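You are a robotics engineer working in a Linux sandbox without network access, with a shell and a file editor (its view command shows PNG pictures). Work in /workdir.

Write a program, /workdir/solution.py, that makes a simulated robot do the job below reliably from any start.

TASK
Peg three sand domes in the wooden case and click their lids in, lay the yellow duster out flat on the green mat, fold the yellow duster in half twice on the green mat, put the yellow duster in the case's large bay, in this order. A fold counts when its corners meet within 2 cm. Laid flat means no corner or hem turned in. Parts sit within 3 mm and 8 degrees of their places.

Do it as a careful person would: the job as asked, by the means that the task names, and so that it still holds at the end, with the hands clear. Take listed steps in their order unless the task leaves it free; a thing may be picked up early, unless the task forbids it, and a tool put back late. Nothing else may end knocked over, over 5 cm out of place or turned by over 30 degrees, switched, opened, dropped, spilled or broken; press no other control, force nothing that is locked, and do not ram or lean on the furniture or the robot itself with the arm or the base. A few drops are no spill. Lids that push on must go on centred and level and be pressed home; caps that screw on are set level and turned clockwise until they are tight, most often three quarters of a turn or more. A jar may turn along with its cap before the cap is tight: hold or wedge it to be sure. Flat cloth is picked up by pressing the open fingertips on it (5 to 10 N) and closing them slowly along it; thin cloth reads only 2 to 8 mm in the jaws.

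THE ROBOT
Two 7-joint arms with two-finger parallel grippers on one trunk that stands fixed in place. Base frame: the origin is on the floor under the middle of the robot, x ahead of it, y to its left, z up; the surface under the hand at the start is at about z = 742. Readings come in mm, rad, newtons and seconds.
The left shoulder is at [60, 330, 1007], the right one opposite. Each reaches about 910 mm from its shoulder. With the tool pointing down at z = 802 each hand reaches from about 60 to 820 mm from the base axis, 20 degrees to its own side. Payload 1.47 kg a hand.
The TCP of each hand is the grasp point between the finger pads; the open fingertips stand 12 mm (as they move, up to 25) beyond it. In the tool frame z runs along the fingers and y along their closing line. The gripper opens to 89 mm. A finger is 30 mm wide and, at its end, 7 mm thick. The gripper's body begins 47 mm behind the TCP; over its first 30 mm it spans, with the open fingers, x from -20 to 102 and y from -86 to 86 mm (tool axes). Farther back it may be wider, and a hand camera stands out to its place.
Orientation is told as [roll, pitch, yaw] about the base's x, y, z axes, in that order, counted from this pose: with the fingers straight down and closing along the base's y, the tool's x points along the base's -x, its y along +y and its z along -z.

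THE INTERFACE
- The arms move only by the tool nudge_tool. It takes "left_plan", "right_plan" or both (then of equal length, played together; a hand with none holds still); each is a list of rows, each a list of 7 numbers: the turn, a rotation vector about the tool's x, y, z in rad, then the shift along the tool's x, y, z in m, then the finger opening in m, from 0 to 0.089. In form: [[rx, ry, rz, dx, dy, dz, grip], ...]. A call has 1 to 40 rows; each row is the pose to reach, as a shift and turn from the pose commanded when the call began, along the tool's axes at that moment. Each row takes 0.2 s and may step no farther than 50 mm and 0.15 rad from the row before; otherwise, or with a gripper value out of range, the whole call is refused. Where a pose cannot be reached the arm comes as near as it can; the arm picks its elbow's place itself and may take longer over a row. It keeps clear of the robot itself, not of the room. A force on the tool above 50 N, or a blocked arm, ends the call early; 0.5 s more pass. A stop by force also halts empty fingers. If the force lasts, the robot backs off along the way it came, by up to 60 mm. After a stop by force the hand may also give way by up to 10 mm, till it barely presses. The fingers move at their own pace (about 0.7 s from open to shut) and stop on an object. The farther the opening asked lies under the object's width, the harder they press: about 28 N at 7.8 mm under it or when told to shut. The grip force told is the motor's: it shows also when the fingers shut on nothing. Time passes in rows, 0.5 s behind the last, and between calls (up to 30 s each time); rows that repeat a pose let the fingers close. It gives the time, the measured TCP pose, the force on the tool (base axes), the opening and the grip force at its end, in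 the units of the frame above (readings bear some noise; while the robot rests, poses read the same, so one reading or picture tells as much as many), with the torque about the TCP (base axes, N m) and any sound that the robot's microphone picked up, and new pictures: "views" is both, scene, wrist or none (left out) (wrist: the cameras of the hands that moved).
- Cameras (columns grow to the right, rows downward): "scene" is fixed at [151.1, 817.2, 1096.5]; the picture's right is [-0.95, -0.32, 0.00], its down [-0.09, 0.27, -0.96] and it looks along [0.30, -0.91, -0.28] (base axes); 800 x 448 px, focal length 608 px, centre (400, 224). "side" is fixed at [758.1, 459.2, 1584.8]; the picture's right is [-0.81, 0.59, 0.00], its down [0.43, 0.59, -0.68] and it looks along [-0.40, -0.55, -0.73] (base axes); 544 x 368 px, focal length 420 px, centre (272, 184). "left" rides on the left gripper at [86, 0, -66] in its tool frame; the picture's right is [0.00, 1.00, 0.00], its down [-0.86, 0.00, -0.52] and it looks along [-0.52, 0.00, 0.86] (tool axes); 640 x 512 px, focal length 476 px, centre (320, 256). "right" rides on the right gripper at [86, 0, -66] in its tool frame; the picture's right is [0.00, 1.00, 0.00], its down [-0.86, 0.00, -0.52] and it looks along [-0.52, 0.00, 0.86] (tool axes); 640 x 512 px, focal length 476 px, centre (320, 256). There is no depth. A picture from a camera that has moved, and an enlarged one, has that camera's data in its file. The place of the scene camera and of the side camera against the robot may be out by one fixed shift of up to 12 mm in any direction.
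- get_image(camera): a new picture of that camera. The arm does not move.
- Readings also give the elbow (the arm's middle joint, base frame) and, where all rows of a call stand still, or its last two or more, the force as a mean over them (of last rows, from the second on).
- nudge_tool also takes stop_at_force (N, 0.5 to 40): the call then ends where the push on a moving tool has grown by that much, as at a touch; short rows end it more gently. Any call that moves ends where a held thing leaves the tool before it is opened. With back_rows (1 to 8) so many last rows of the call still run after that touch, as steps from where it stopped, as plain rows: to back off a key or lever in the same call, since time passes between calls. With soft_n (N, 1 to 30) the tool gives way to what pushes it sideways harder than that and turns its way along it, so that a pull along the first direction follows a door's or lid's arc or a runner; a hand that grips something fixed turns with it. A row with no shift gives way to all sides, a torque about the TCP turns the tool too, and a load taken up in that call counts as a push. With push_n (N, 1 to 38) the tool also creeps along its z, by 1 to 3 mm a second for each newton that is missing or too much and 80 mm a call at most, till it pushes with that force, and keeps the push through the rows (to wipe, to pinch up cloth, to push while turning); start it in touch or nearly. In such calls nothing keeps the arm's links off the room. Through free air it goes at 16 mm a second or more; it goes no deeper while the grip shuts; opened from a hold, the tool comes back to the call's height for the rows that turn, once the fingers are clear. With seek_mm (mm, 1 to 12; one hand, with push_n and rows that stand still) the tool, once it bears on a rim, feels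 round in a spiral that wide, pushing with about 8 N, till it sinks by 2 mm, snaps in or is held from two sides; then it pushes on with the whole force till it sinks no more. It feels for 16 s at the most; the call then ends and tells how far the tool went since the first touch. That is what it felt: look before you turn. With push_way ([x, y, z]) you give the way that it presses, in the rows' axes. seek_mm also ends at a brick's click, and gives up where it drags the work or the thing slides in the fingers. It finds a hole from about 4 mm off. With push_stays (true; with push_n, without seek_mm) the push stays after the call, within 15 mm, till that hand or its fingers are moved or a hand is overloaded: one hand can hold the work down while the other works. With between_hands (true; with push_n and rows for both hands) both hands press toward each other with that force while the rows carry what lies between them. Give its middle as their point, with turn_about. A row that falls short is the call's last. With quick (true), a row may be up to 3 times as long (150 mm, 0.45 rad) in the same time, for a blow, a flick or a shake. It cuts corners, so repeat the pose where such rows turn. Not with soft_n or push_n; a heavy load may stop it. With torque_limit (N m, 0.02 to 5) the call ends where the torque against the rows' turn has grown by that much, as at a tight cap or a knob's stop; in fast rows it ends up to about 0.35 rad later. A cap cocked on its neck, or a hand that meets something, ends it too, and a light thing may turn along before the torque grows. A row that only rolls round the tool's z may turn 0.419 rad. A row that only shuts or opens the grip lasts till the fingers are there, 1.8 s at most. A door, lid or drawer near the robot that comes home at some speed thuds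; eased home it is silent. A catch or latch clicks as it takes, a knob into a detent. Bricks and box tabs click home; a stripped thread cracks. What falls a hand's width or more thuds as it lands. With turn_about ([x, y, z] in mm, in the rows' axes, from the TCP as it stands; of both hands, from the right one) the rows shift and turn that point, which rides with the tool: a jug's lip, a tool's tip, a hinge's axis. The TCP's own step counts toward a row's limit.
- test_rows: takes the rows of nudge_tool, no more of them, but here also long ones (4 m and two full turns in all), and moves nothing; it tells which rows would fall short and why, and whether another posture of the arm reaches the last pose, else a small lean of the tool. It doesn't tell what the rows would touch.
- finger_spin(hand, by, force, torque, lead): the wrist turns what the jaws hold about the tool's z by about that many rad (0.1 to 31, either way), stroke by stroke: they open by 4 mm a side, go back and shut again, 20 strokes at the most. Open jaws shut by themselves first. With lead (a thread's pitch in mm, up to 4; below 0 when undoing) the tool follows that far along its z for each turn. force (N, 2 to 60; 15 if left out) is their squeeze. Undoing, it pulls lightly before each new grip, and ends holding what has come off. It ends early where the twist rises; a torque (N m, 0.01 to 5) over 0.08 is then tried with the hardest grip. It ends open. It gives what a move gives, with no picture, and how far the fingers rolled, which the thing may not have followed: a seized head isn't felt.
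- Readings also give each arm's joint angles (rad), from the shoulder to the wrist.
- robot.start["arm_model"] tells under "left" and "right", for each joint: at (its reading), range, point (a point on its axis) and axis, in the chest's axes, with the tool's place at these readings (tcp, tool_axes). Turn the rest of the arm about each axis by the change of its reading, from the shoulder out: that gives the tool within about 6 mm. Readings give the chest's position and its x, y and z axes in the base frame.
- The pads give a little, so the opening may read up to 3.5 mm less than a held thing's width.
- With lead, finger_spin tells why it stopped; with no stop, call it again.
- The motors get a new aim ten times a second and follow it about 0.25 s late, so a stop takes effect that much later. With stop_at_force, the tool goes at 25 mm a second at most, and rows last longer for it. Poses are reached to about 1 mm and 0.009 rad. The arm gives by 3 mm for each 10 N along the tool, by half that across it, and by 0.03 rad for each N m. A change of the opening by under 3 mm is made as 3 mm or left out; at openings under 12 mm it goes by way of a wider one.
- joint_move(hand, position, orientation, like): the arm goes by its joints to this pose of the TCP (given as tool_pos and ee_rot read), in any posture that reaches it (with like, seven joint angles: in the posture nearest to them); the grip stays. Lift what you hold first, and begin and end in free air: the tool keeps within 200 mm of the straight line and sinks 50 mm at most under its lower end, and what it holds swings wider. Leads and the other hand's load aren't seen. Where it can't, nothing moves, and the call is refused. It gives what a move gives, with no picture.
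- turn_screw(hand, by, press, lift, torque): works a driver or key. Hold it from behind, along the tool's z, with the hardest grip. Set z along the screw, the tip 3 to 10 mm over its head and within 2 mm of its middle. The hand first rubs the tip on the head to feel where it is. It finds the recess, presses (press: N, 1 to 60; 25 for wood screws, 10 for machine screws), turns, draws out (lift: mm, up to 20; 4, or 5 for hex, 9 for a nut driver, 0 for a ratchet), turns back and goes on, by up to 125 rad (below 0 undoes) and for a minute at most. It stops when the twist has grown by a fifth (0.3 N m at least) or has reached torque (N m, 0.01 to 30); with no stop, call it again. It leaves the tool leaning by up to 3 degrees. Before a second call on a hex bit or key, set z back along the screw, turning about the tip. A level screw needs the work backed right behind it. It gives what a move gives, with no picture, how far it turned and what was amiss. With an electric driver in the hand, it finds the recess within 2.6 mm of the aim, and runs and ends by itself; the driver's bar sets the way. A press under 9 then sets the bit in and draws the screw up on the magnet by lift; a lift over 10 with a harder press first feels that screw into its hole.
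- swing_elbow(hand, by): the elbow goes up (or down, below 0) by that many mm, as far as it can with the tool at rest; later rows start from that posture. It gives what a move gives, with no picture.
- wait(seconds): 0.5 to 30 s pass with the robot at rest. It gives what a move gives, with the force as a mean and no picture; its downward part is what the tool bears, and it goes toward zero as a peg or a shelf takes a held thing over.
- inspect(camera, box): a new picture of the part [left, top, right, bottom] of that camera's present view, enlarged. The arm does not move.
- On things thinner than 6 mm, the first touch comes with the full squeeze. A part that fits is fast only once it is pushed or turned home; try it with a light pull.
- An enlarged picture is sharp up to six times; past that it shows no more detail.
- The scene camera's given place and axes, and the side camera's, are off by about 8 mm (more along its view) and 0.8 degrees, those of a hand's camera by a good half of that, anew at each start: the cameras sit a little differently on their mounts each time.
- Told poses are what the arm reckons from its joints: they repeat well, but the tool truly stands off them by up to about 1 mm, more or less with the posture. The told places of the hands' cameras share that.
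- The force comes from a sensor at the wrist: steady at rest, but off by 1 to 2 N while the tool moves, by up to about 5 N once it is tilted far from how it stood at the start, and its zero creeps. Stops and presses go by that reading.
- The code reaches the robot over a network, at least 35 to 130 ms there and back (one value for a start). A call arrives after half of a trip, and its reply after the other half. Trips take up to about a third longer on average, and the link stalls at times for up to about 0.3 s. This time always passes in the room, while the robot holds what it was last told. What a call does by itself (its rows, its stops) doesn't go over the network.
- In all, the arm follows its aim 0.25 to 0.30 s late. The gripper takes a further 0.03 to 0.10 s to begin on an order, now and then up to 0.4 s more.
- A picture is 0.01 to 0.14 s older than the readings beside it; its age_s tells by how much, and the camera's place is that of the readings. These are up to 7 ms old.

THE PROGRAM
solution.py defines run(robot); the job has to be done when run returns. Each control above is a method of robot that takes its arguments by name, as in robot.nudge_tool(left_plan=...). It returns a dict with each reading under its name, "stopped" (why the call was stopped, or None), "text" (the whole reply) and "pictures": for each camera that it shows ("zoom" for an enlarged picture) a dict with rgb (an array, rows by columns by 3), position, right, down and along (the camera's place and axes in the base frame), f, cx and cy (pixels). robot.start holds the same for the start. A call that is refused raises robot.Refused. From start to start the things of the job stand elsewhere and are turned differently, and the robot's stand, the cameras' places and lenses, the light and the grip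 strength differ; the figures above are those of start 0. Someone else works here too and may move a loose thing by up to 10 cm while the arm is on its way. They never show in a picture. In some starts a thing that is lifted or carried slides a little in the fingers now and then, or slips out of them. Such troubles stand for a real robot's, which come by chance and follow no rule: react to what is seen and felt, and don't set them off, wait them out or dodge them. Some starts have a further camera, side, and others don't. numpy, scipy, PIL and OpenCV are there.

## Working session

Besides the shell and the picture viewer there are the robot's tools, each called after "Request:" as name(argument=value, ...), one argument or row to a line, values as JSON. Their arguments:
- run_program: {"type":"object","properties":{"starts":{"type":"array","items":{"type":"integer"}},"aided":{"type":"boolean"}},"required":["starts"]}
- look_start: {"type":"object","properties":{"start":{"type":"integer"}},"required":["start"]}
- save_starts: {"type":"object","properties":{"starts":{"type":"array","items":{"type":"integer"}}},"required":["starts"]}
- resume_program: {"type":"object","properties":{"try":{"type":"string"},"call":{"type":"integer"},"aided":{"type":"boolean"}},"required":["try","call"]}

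Start 0 reads:
t: 0.0
left_tool_pos: [510.7, 104.1, 1014.7]
left_ee_rot: [0.0, 0.0, 0.0]
left_wrist_force: [0.0, 0.0, 0.0]
left_wrist_torque: [0.0, 0.0, 0.0]
left_width: 88.8
left_finger_force: 0.0
left_joint angles: [0.087, 0.098, 0.396, 1.796, -0.04, 1.257, -2.648]
left_elbow: [134.9, 303.0, 1294.1]
right_tool_pos: [390.8, -248.9, 1088.7]
right_ee_rot: [0.002, 0.0, 0.0]
right_wrist_force: [0.0, 0.0, 0.0]
right_wrist_torque: [0.0, 0.0, 0.0]
right_width: 88.8
right_finger_force: 0.0
right_joint angles: [1.319, -0.712, -0.728, 2.107, -0.449, 1.602, -2.431]
right_elbow: [54.0, -494.9, 1254.1]
chest position: [-0.1, -0.1, 1006.9]
chest axes: [[1.0, 0.0004, 0.0], [-0.0004, 1.0, 0.0], [0.0, 0.0, 1.0]]
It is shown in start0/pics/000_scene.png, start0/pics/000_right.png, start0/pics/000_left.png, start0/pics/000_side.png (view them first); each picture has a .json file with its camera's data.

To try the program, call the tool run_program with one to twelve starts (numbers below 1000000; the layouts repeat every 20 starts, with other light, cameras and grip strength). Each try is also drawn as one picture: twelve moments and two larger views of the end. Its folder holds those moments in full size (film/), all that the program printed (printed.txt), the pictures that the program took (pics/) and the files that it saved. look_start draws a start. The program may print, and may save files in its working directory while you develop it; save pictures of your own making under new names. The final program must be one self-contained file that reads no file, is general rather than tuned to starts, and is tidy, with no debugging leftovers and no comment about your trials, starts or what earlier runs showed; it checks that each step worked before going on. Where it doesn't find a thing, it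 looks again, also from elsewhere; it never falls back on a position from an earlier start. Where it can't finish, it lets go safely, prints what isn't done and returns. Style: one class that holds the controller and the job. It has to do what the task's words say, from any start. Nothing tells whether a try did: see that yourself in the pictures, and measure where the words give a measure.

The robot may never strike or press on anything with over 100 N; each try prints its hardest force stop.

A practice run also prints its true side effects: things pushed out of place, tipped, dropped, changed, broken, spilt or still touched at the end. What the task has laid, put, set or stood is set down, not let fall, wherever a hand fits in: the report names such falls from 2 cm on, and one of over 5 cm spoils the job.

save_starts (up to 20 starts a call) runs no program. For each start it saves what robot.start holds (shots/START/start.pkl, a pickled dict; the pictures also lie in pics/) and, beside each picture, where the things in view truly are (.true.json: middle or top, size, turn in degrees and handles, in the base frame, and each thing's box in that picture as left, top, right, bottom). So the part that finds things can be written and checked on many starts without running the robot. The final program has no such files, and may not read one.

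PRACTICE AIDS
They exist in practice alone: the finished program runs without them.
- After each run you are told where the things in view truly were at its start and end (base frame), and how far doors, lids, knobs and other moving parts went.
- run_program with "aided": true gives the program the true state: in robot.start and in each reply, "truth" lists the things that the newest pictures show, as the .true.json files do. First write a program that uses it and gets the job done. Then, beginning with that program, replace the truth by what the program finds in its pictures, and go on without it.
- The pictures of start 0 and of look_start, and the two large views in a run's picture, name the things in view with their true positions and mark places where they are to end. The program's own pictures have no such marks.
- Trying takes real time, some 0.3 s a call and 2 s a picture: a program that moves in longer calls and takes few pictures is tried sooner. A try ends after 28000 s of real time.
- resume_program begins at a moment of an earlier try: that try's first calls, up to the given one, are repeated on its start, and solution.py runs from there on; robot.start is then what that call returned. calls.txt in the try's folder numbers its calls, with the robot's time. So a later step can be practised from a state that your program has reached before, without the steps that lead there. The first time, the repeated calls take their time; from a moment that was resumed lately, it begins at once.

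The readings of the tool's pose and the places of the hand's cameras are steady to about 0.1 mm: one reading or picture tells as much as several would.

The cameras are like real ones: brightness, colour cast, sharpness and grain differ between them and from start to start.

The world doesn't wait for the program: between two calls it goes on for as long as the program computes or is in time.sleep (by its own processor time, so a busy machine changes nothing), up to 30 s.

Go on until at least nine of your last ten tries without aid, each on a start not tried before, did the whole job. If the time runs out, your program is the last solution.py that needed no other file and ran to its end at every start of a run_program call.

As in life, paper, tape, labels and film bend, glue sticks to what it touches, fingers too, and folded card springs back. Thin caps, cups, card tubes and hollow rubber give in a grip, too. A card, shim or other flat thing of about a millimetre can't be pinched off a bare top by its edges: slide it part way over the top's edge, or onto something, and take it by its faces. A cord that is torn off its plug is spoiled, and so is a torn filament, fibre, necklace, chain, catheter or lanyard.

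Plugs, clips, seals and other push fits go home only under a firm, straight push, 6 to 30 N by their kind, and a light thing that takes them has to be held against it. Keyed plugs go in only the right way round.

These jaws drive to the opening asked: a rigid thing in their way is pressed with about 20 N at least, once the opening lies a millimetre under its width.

```bash
cd /workdir && ls -laR . | head -50 && for f in start0/pics/*.json; do echo $f; cat $f; echo; done; nproc; free -g; python3 --version
```

```text
.:
total 16
drwxr-xr-x  4 agent agent 4096 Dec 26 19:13 .
drwxr-xr-x 22 root  root  4096 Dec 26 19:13 ..
drwxr-xr-x  2 agent agent 4096 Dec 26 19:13 pics
drwxr-xr-x  3 agent agent 4096 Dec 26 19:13 start0

./pics:
total 8
drwxr-xr-x 2 agent agent 4096 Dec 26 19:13 .
drwxr-xr-x 4 agent agent 4096 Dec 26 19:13 ..

./start0:
total 12
drwxr-xr-x 3 agent agent 4096 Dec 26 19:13 .
drwxr-xr-x 4 agent agent 4096 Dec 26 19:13 ..
drwxr-xr-x 2 agent agent 4096 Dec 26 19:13 pics

./start0/pics:
total 1388
drwxr-xr-x 2 agent agent   4096 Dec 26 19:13 .
drwxr-xr-x 3 agent agent   4096 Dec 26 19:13 ..
-rw-r--r-- 1 agent agent    190 Jan  1  1970 000_left.json
-rw-r--r-- 1 agent agent 322051 Jan  1  1970 000_left.png
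-rw-r--r-- 1 agent agent    194 Jan  1  1970 000_right.json
-rw-r--r-- 1 agent agent 342734 Jan  1  1970 000_right.png
-rw-r--r-- 1 agent agent    196 Jan  1  1970 000_scene.json
-rw-r--r-- 1 agent agent 440971 Jan  1  1970 000_scene.png
-rw-r--r-- 1 agent agent    194 Jan  1  1970 000_side.json
-rw-r--r-- 1 agent agent 284842 Jan  1  1970 000_side.png
start0/pics/000_left.json
{"position": [423.5, 104.2, 1080.6], "right": [0.0006, 1.0, 0.0005], "down": [0.8558, -0.0008, 0.5173], "along": [0.5173, 0.0, -0.8558], "f": 475.6, "cx": 320.0, "cy": 256.0, "age_s": 0.022}
start0/pics/000_right.json
{"position": [303.6, -249.7, 1155.1], "right": [0.0002, 1.0, 0.0013], "down": [0.8552, -0.0007, 0.5183], "along": [0.5183, 0.0009, -0.8552], "f": 475.6, "cx": 320.0, "cy": 256.0, "age_s": 0.033}
start0/pics/000_scene.json
{"position": [151.1, 817.2, 1096.5], "right": [-0.9489, -0.3155, 0.0], "down": [-0.0899, 0.2705, -0.9585], "along": [0.3024, -0.9096, -0.285], "f": 608.5, "cx": 400.0, "cy": 224.0, "age_s": 0.025}
start0/pics/000_side.json
{"position": [758.1, 459.2, 1584.8], "right": [-0.8087, 0.5882, 0.0], "down": [0.4312, 0.5929, -0.6801], "along": [-0.4001, -0.55, -0.7331], "f": 420.3, "cx": 272.0, "cy": 184.0, "age_s": 0.018}
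2
               total        used        free      shared  buff/cache   available
Mem:               3           0           3           0           0           3
Swap:              0           0           0
Python 3.13.15
```

View /workdir/start0/pics/000_scene.png

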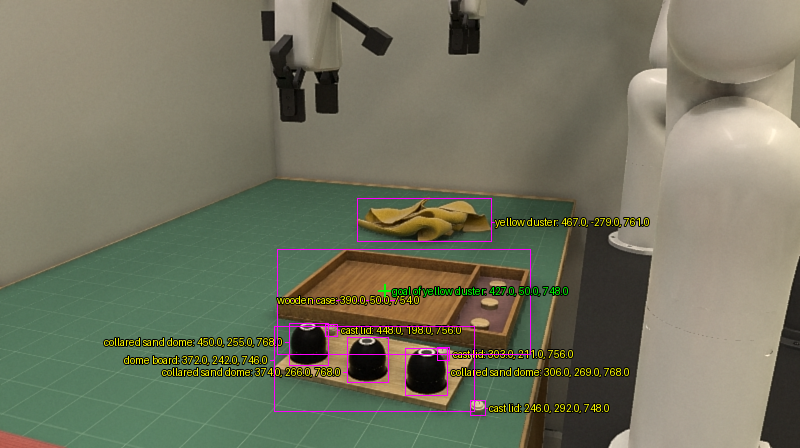

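View /workdir/start0/pics/000_right.png

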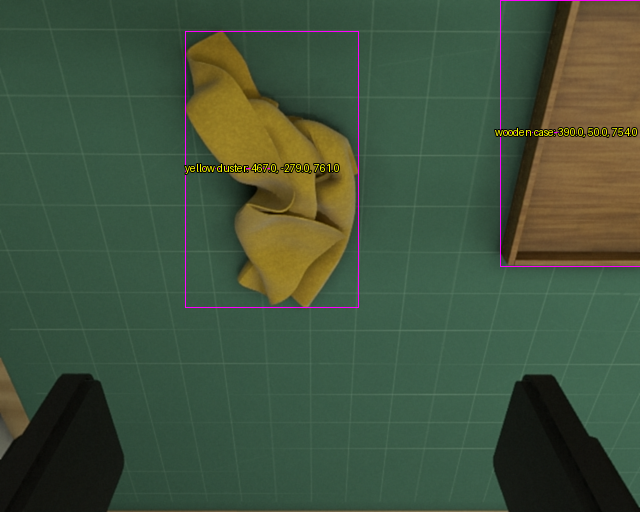

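View /workdir/start0/pics/000_left.png

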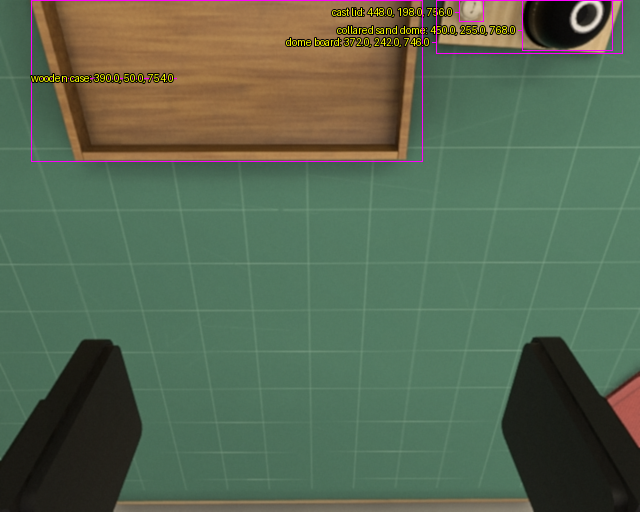

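View /workdir/start0/pics/000_side.png

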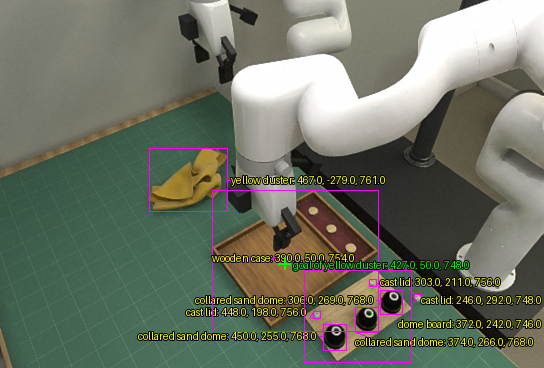

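Request:
save_starts(
  starts=[0,1,2,3,4,5,6,7,8,9,10,11,12,13,14,15,16,17,18,19],
)

```text
shots/0: start.pkl, pics/000_scene.true.json, pics/000_right.true.json, pics/000_left.true.json, pics/000_side.true.json
shots/1: start.pkl, pics/000_scene.true.json, pics/000_right.true.json, pics/000_left.true.json, pics/000_side.true.json
shots/2: start.pkl, pics/000_scene.true.json, pics/000_right.true.json, pics/000_left.true.json, pics/000_side.true.json
shots/3: start.pkl, pics/000_scene.true.json, pics/000_right.true.json, pics/000_left.true.json, pics/000_side.true.json
shots/4: start.pkl, pics/000_scene.true.json, pics/000_right.true.json, pics/000_left.true.json, pics/000_side.true.json
shots/5: start.pkl, pics/000_scene.true.json, pics/000_right.true.json, pics/000_left.true.json, pics/000_side.true.json
shots/6: start.pkl, pics/000_scene.true.json, pics/000_right.true.json, pics/000_left.true.json, pics/000_side.true.json
shots/7: start.pkl, pics/000_scene.true.json, pics/000_right.true.json, pics/000_left.true.json, pics/000_side.true.json
shots/8: start.pkl, pics/000_scene.true.json, pics/000_right.true.json, pics/000_left.true.json, pics/000_side.true.json
shots/9: start.pkl, pics/000_scene.true.json, pics/000_right.true.json, pics/000_left.true.json, pics/000_side.true.json
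shots/10: start.pkl, pics/000_scene.true.json, pics/000_right.true.json, pics/000_left.true.json, pics/000_side.true.json
shots/11: start.pkl, pics/000_scene.true.json, pics/000_right.true.json, pics/000_left.true.json, pics/000_side.true.json
shots/12: start.pkl, pics/000_scene.true.json, pics/000_right.true.json, pics/000_left.true.json, pics/000_side.true.json
shots/13: start.pkl, pics/000_scene.true.json, pics/000_right.true.json, pics/000_left.true.json, pics/000_side.true.json
shots/14: start.pkl, pics/000_scene.true.json, pics/000_right.true.json, pics/000_left.true.json, pics/000_side.true.json
shots/15: start.pkl, pics/000_scene.true.json, pics/000_right.true.json, pics/000_left.true.json, pics/000_side.true.json
shots/16: start.pkl, pics/000_scene.true.json, pics/000_right.true.json, pics/000_left.true.json, pics/000_side.true.json
shots/17: start.pkl, pics/000_scene.true.json, pics/000_right.true.json, pics/000_left.true.json, pics/000_side.true.json
shots/18: start.pkl, pics/000_scene.true.json, pics/000_right.true.json, pics/000_left.true.json, pics/000_side.true.json
shots/19: start.pkl, pics/000_scene.true.json, pics/000_right.true.json, pics/000_left.true.json, pics/000_side.true.json
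```

```bash
cd /workdir && ls shots/0/pics; for f in shots/0/pics/*.true.json; do echo $f; cat $f; echo; done; python3 -c "
import pickle
s=pickle.load(open('shots/0/start.pkl','rb'))
for k,v in s.items():
    if k=='pictures':
        for c,p in v.items(): print(c,{a:(b if a!='rgb' else b.shape) for a,b in p.items()})
    else: print(k,':',v)
"; pip list 2>/dev/null
```

```text
000_left.json
000_left.png
000_left.true.json
000_right.json
000_right.png
000_right.true.json
000_scene.json
000_scene.png
000_scene.true.json
000_side.json
000_side.png
000_side.true.json
shots/0/pics/000_left.true.json
{"time_s": 0.0, "things": [{"name": "collared sand dome", "centre": [306.0, 269.0, 768.0], "size": [41.0, 41.0, 36.0], "yaw": -93.0, "tilt": 0, "foot_top_z": [750.0, 786.0]}, {"name": "collared sand dome", "centre": [374.0, 266.0, 768.0], "size": [41.0, 41.0, 36.0], "yaw": -93.0, "tilt": 0, "foot_top_z": [750.0, 786.0]}, {"name": "collared sand dome", "centre": [450.0, 255.0, 768.0], "size": [41.0, 41.0, 36.0], "yaw": -39.0, "tilt": 0, "foot_top_z": [750.0, 786.0], "box": [522, 0, 612, 50]}, {"name": "cast lid", "centre": [303.0, 211.0, 756.0], "size": [14.0, 14.0, 13.0], "yaw": -93.0, "tilt": 0, "foot_top_z": [750.0, 763.0]}, {"name": "cast lid", "centre": [246.0, 292.0, 748.0], "size": [14.0, 14.0, 13.0], "yaw": -35.0, "tilt": 0, "foot_top_z": [742.0, 755.0]}, {"name": "cast lid", "centre": [448.0, 198.0, 756.0], "size": [14.0, 14.0, 13.0], "yaw": -23.0, "tilt": 0, "foot_top_z": [750.0, 763.0], "box": [459, 0, 483, 21]}, {"name": "yellow duster", "centre": [467.0, -279.0, 761.0], "corners": [[341.0, -322.0, 744.0], [355.0, -348.0, 754.0], [587.0, -304.0, 747.0], [597.0, -257.0, 743.0]], "top_z": 803.0, "own_corners": [[425.0, -302.0, 743.0], [341.0, -322.0, 744.0], [506.0, -220.0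, 775.0], [587.0, -269.0, 743.0]], "lies_open": 0.21}, {"name": "green mat", "top": [591.0, 10.0, 742.0], "size": [1240.0, 785.0], "yaw": -90.0}, {"name": "case's large bay", "top": [427.0, 50.0, 748.0], "size": [218.0, 218.0], "yaw": -90.0}, {"name": "wooden case", "centre": [390.0, 50.0, 754.0], "size": [230.0, 304.0, 24.0], "yaw": -90.0, "tilt": 0, "foot_top_z": [742.0, 766.0], "box": [31, 0, 422, 161]}, {"name": "dome board", "centre": [372.0, 242.0, 746.0], "size": [110.0, 200.0, 8.0], "yaw": -93.0, "tilt": 0, "foot_top_z": [742.0, 750.0], "box": [436, 0, 622, 53]}]}
shots/0/pics/000_right.true.json
{"time_s": 0.0, "things": [{"name": "collared sand dome", "centre": [306.0, 269.0, 768.0], "size": [41.0, 41.0, 36.0], "yaw": -93.0, "tilt": 0, "foot_top_z": [750.0, 786.0]}, {"name": "collared sand dome", "centre": [374.0, 266.0, 768.0], "size": [41.0, 41.0, 36.0], "yaw": -93.0, "tilt": 0, "foot_top_z": [750.0, 786.0]}, {"name": "collared sand dome", "centre": [450.0, 255.0, 768.0], "size": [41.0, 41.0, 36.0], "yaw": -39.0, "tilt": 0, "foot_top_z": [750.0, 786.0]}, {"name": "cast lid", "centre": [303.0, 211.0, 756.0], "size": [14.0, 14.0, 13.0], "yaw": -93.0, "tilt": 0, "foot_top_z": [750.0, 763.0]}, {"name": "cast lid", "centre": [246.0, 292.0, 748.0], "size": [14.0, 14.0, 13.0], "yaw": -35.0, "tilt": 0, "foot_top_z": [742.0, 755.0]}, {"name": "cast lid", "centre": [448.0, 198.0, 756.0], "size": [14.0, 14.0, 13.0], "yaw": -23.0, "tilt": 0, "foot_top_z": [750.0, 763.0]}, {"name": "yellow duster", "centre": [467.0, -279.0, 761.0], "corners": [[341.0, -322.0, 744.0], [355.0, -348.0, 754.0], [587.0, -304.0, 747.0], [597.0, -257.0, 743.0]], "top_z": 803.0, "own_corners": [[425.0, -302.0, 743.0], [341.0, -322.0, 744.0], [506.0, -220.0, 775.0], [587.0, -269.0, 743.0]], "lies_open":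 0.21, "box": [185, 31, 358, 307]}, {"name": "green mat", "top": [591.0, 10.0, 742.0], "size": [1240.0, 785.0], "yaw": -90.0}, {"name": "case's large bay", "top": [427.0, 50.0, 748.0], "size": [218.0, 218.0], "yaw": -90.0}, {"name": "wooden case", "centre": [390.0, 50.0, 754.0], "size": [230.0, 304.0, 24.0], "yaw": -90.0, "tilt": 0, "foot_top_z": [742.0, 766.0], "box": [500, 0, 640, 266]}, {"name": "dome board", "centre": [372.0, 242.0, 746.0], "size": [110.0, 200.0, 8.0], "yaw": -93.0, "tilt": 0, "foot_top_z": [742.0, 750.0]}]}
shots/0/pics/000_scene.true.json
{"time_s": 0.0, "things": [{"name": "collared sand dome", "centre": [306.0, 269.0, 768.0], "size": [41.0, 41.0, 36.0], "yaw": -93.0, "tilt": 0, "foot_top_z": [750.0, 786.0], "box": [405, 348, 447, 395]}, {"name": "collared sand dome", "centre": [374.0, 266.0, 768.0], "size": [41.0, 41.0, 36.0], "yaw": -93.0, "tilt": 0, "foot_top_z": [750.0, 786.0], "box": [347, 337, 388, 382]}, {"name": "collared sand dome", "centre": [450.0, 255.0, 768.0], "size": [41.0, 41.0, 36.0], "yaw": -39.0, "tilt": 0, "foot_top_z": [750.0, 786.0], "box": [289, 323, 328, 365]}, {"name": "cast lid", "centre": [303.0, 211.0, 756.0], "size": [14.0, 14.0, 13.0], "yaw": -93.0, "tilt": 0, "foot_top_z": [750.0, 763.0], "box": [437, 347, 449, 360]}, {"name": "cast lid", "centre": [246.0, 292.0, 748.0], "size": [14.0, 14.0, 13.0], "yaw": -35.0, "tilt": 0, "foot_top_z": [742.0, 755.0], "box": [470, 400, 485, 415]}, {"name": "cast lid", "centre": [448.0, 198.0, 756.0], "size": [14.0, 14.0, 13.0], "yaw": -23.0, "tilt": 0, "foot_top_z": [750.0, 763.0], "box": [325, 324, 337, 336]}, {"name": "yellow duster", "centre": [467.0, -279.0, 761.0], "corners": [[341.0, -322.0, 744.0], [355.0, -348.0, 754.0], [587.0, -304.0, 747.0], [597.0, -257.0, 743.0]], "top_z":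 803.0, "own_corners": [[425.0, -302.0, 743.0], [341.0, -322.0, 744.0], [506.0, -220.0, 775.0], [587.0, -269.0, 743.0]], "lies_open": 0.21, "box": [357, 198, 491, 241]}, {"name": "green mat", "top": [591.0, 10.0, 742.0], "size": [1240.0, 785.0], "yaw": -90.0}, {"name": "case's large bay", "top": [427.0, 50.0, 748.0], "size": [218.0, 218.0], "yaw": -90.0}, {"name": "wooden case", "centre": [390.0, 50.0, 754.0], "size": [230.0, 304.0, 24.0], "yaw": -90.0, "tilt": 0, "foot_top_z": [742.0, 766.0], "box": [277, 249, 530, 354]}, {"name": "dome board", "centre": [372.0, 242.0, 746.0], "size": [110.0, 200.0, 8.0], "yaw": -93.0, "tilt": 0, "foot_top_z": [742.0, 750.0], "box": [274, 326, 474, 411]}]}
shots/0/pics/000_side.true.json
{"time_s": 0.0, "things": [{"name": "collared sand dome", "centre": [306.0, 269.0, 768.0], "size": [41.0, 41.0, 36.0], "yaw": -93.0, "tilt": 0, "foot_top_z": [750.0, 786.0], "box": [380, 290, 402, 314]}, {"name": "collared sand dome", "centre": [374.0, 266.0, 768.0], "size": [41.0, 41.0, 36.0], "yaw": -93.0, "tilt": 0, "foot_top_z": [750.0, 786.0], "box": [355, 307, 378, 332]}, {"name": "collared sand dome", "centre": [450.0, 255.0, 768.0], "size": [41.0, 41.0, 36.0], "yaw": -39.0, "tilt": 0, "foot_top_z": [750.0, 786.0], "box": [323, 324, 346, 350]}, {"name": "cast lid", "centre": [303.0, 211.0, 756.0], "size": [14.0, 14.0, 13.0], "yaw": -93.0, "tilt": 0, "foot_top_z": [750.0, 763.0], "box": [369, 279, 376, 286]}, {"name": "cast lid", "centre": [246.0, 292.0, 748.0], "size": [14.0, 14.0, 13.0], "yaw": -35.0, "tilt": 0, "foot_top_z": [742.0, 755.0], "box": [414, 294, 421, 301]}, {"name": "cast lid", "centre": [448.0, 198.0, 756.0], "size": [14.0, 14.0, 13.0], "yaw": -23.0, "tilt": 0, "foot_top_z": [750.0, 763.0], "box": [313, 311, 320, 318]}, {"name": "yellow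 duster", "centre": [467.0, -279.0, 761.0], "corners": [[341.0, -322.0, 744.0], [355.0, -348.0, 754.0], [587.0, -304.0, 747.0], [597.0, -257.0, 743.0]], "top_z": 803.0, "own_corners": [[425.0, -302.0, 743.0], [341.0, -322.0, 744.0], [506.0, -220.0, 775.0], [587.0, -269.0, 743.0]], "lies_open": 0.21, "box": [149, 148, 227, 211]}, {"name": "green mat", "top": [591.0, 10.0, 742.0], "size": [1240.0, 785.0], "yaw": -90.0}, {"name": "case's large bay", "top": [427.0, 50.0, 748.0], "size": [218.0, 218.0], "yaw": -90.0}, {"name": "wooden case", "centre": [390.0, 50.0, 754.0], "size": [230.0, 304.0, 24.0], "yaw": -90.0, "tilt": 0, "foot_top_z": [742.0, 766.0], "box": [212, 190, 378, 331]}, {"name": "dome board", "centre": [372.0, 242.0, 746.0], "size": [110.0, 200.0, 8.0], "yaw": -93.0, "tilt": 0, "foot_top_z": [742.0, 750.0], "box": [304, 270, 411, 362]}]}
stopped : None
text : t: 0.0
left_tool_pos: [510.7, 104.1, 1014.7]
left_ee_rot: [0.0, 0.0, 0.0]
left_wrist_force: [0.0, 0.0, 0.0]
left_wrist_torque: [0.0, 0.0, 0.0]
left_width: 88.8
left_finger_force: 0.0
left_joint angles: [0.087, 0.098, 0.396, 1.796, -0.04, 1.257, -2.648]
left_elbow: [134.9, 303.0, 1294.1]
right_tool_pos: [390.8, -248.9, 1088.7]
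right_ee_rot: [0.002, 0.0, 0.0]
right_wrist_force: [0.0, 0.0, 0.0]
right_wrist_torque: [0.0, 0.0, 0.0]
right_width: 88.8
right_finger_force: 0.0
right_joint angles: [1.319, -0.712, -0.728, 2.107, -0.449, 1.602, -2.431]
right_elbow: [54.0, -494.9, 1254.1]
chest position: [-0.1, -0.1, 1006.9]
chest axes: [[1.0, 0.0004, 0.0], [-0.0004, 1.0, 0.0], [0.0, 0.0, 1.0]]
t : 0.0
left_tool_pos : [510.7, 104.1, 1014.7]
left_ee_rot : [0.0, 0.0, 0.0]
left_wrist_force : [0.0, 0.0, 0.0]
left_wrist_torque : [0.0, 0.0, 0.0]
left_width : 88.8
left_finger_force : 0.0
left_joint angles : [0.087, 0.098, 0.396, 1.796, -0.04, 1.257, -2.648]
left_elbow : [134.9, 303.0, 1294.1]
right_tool_pos : [390.8, -248.9, 1088.7]
right_ee_rot : [0.002, 0.0, 0.0]
right_wrist_force : [0.0, 0.0, 0.0]
right_wrist_torque : [0.0, 0.0, 0.0]
right_width : 88.8
right_finger_force : 0.0
right_joint angles : [1.319, -0.712, -0.728, 2.107, -0.449, 1.602, -2.431]
right_elbow : [54.0, -494.9, 1254.1]
chest position : [-0.1, -0.1, 1006.9]
chest axes : [[1.0, 0.0004, 0.0], [-0.0004, 1.0, 0.0], [0.0, 0.0, 1.0]]
scene {'position': array([ 151.1,  817.2, 1096.5]), 'right': array([-0.9489, -0.3155,  0.    ]), 'down': array([-0.0899,  0.2705, -0.9585]), 'along': array([ 0.3024, -0.9096, -0.285 ]), 'f': 608.5, 'cx': 400.0, 'cy': 224.0, 'age_s': 0.025, 'rgb': (448, 800, 3)}
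right {'position': array([ 303.6, -249.7, 1155.1]), 'right': array([2.0e-04, 1.0e+00, 1.3e-03]), 'down': array([ 8.552e-01, -7.000e-04,  5.183e-01]), 'along': array([ 0.5183,  0.0009, -0.8552]), 'f': 475.6, 'cx': 320.0, 'cy': 256.0, 'age_s': 0.033, 'rgb': (512, 640, 3)}
left {'position': array([ 423.5,  104.2, 1080.6]), 'right': array([6.e-04, 1.e+00, 5.e-04]), 'down': array([ 8.558e-01, -8.000e-04,  5.173e-01]), 'along': array([ 0.5173,  0.    , -0.8558]), 'f': 475.6, 'cx': 320.0, 'cy': 256.0, 'age_s': 0.022, 'rgb': (512, 640, 3)}
side {'position': array([ 758.1,  459.2, 1584.8]), 'right': array([-0.8087,  0.5882,  0.    ]), 'down': array([ 0.4312,  0.5929, -0.6801]), 'along': array([-0.4001, -0.55  , -0.7331]), 'f': 420.3, 'cx': 272.0, 'cy': 184.0, 'age_s': 0.018, 'rgb': (368, 544, 3)}
arm_model : {'left': {'at': [0.08692, 0.09774, 0.39706, 1.79559, -0.03979, 1.25681, -2.64714], 'range': [[-3.05433, 3.05433], [-2.02458, 2.05949], [-3.05433, 3.05433], [-0.05236, 3.15905], [-3.05433, 3.05433], [-1.65806, 3.10669], [-3.05433, 3.05433]], 'point': [[60.0, 330.0, 0.0], [60.0, 330.0, 0.0], [88.5, 327.5, 291.6], [134.7, 303.1, 286.9], [444.0, 139.9, 254.5], [444.0, 139.9, 254.5], [510.8, 103.8, 157.4]], 'axis': [[0.0, 0.0, -1.0], [0.0868, 0.9962, 0.0], [-0.0973, 0.0085, -0.9952], [0.4634, 0.8853, -0.0378], [-0.8369, 0.4513, 0.3096], [0.4747, 0.8802, 0.0001], [0.0006, -0.0005, 1.0]], 'slides': [False, False, False, False, False, False, False], 'tcp': [510.7, 103.9, 7.6], 'tool_axes': [[-1.0, 0.0002, 0.0006], [0.0002, 1.0, 0.0005], [-0.0006, 0.0005, -1.0]]}, 'right': {'at': [1.31964, -0.71209, -0.7271, 2.10731, -0.4489, 1.60256, -2.43089], 'range': [[-3.05433, 3.05433], [-2.02458, 2.05949], [-3.05433, 3.05433], [-0.05236, 3.15905], [-3.05433, 3.05433], [-1.65806, 3.10669], [-3.05433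, 3.05433]], 'point': [[60.0, -330.0, 0.0], [60.0, -330.0, 0.0], [12.4, -515.4, 221.8], [53.6, -495.4, 247.4], [333.2, -298.9, 328.4], [333.2, -298.9, 328.4], [390.8, -249.2, 231.5]], 'axis': [[0.0, 0.0, 1.0], [-0.9686, 0.2486, 0.0], [-0.1624, -0.6329, 0.757], [-0.5986, 0.6731, 0.4343], [0.7572, 0.6523, 0.0327], [-0.6527, 0.7576, 0.0006], [0.0004, 0.0011, -1.0]], 'slides': [False, False, False, False, False, False, False], 'tcp': [390.9, -249.1, 81.7], 'tool_axes': [[-1.0, -0.0005, -0.0004], [-0.0005, 1.0, 0.0011], [0.0004, 0.0011, -1.0]]}}
```

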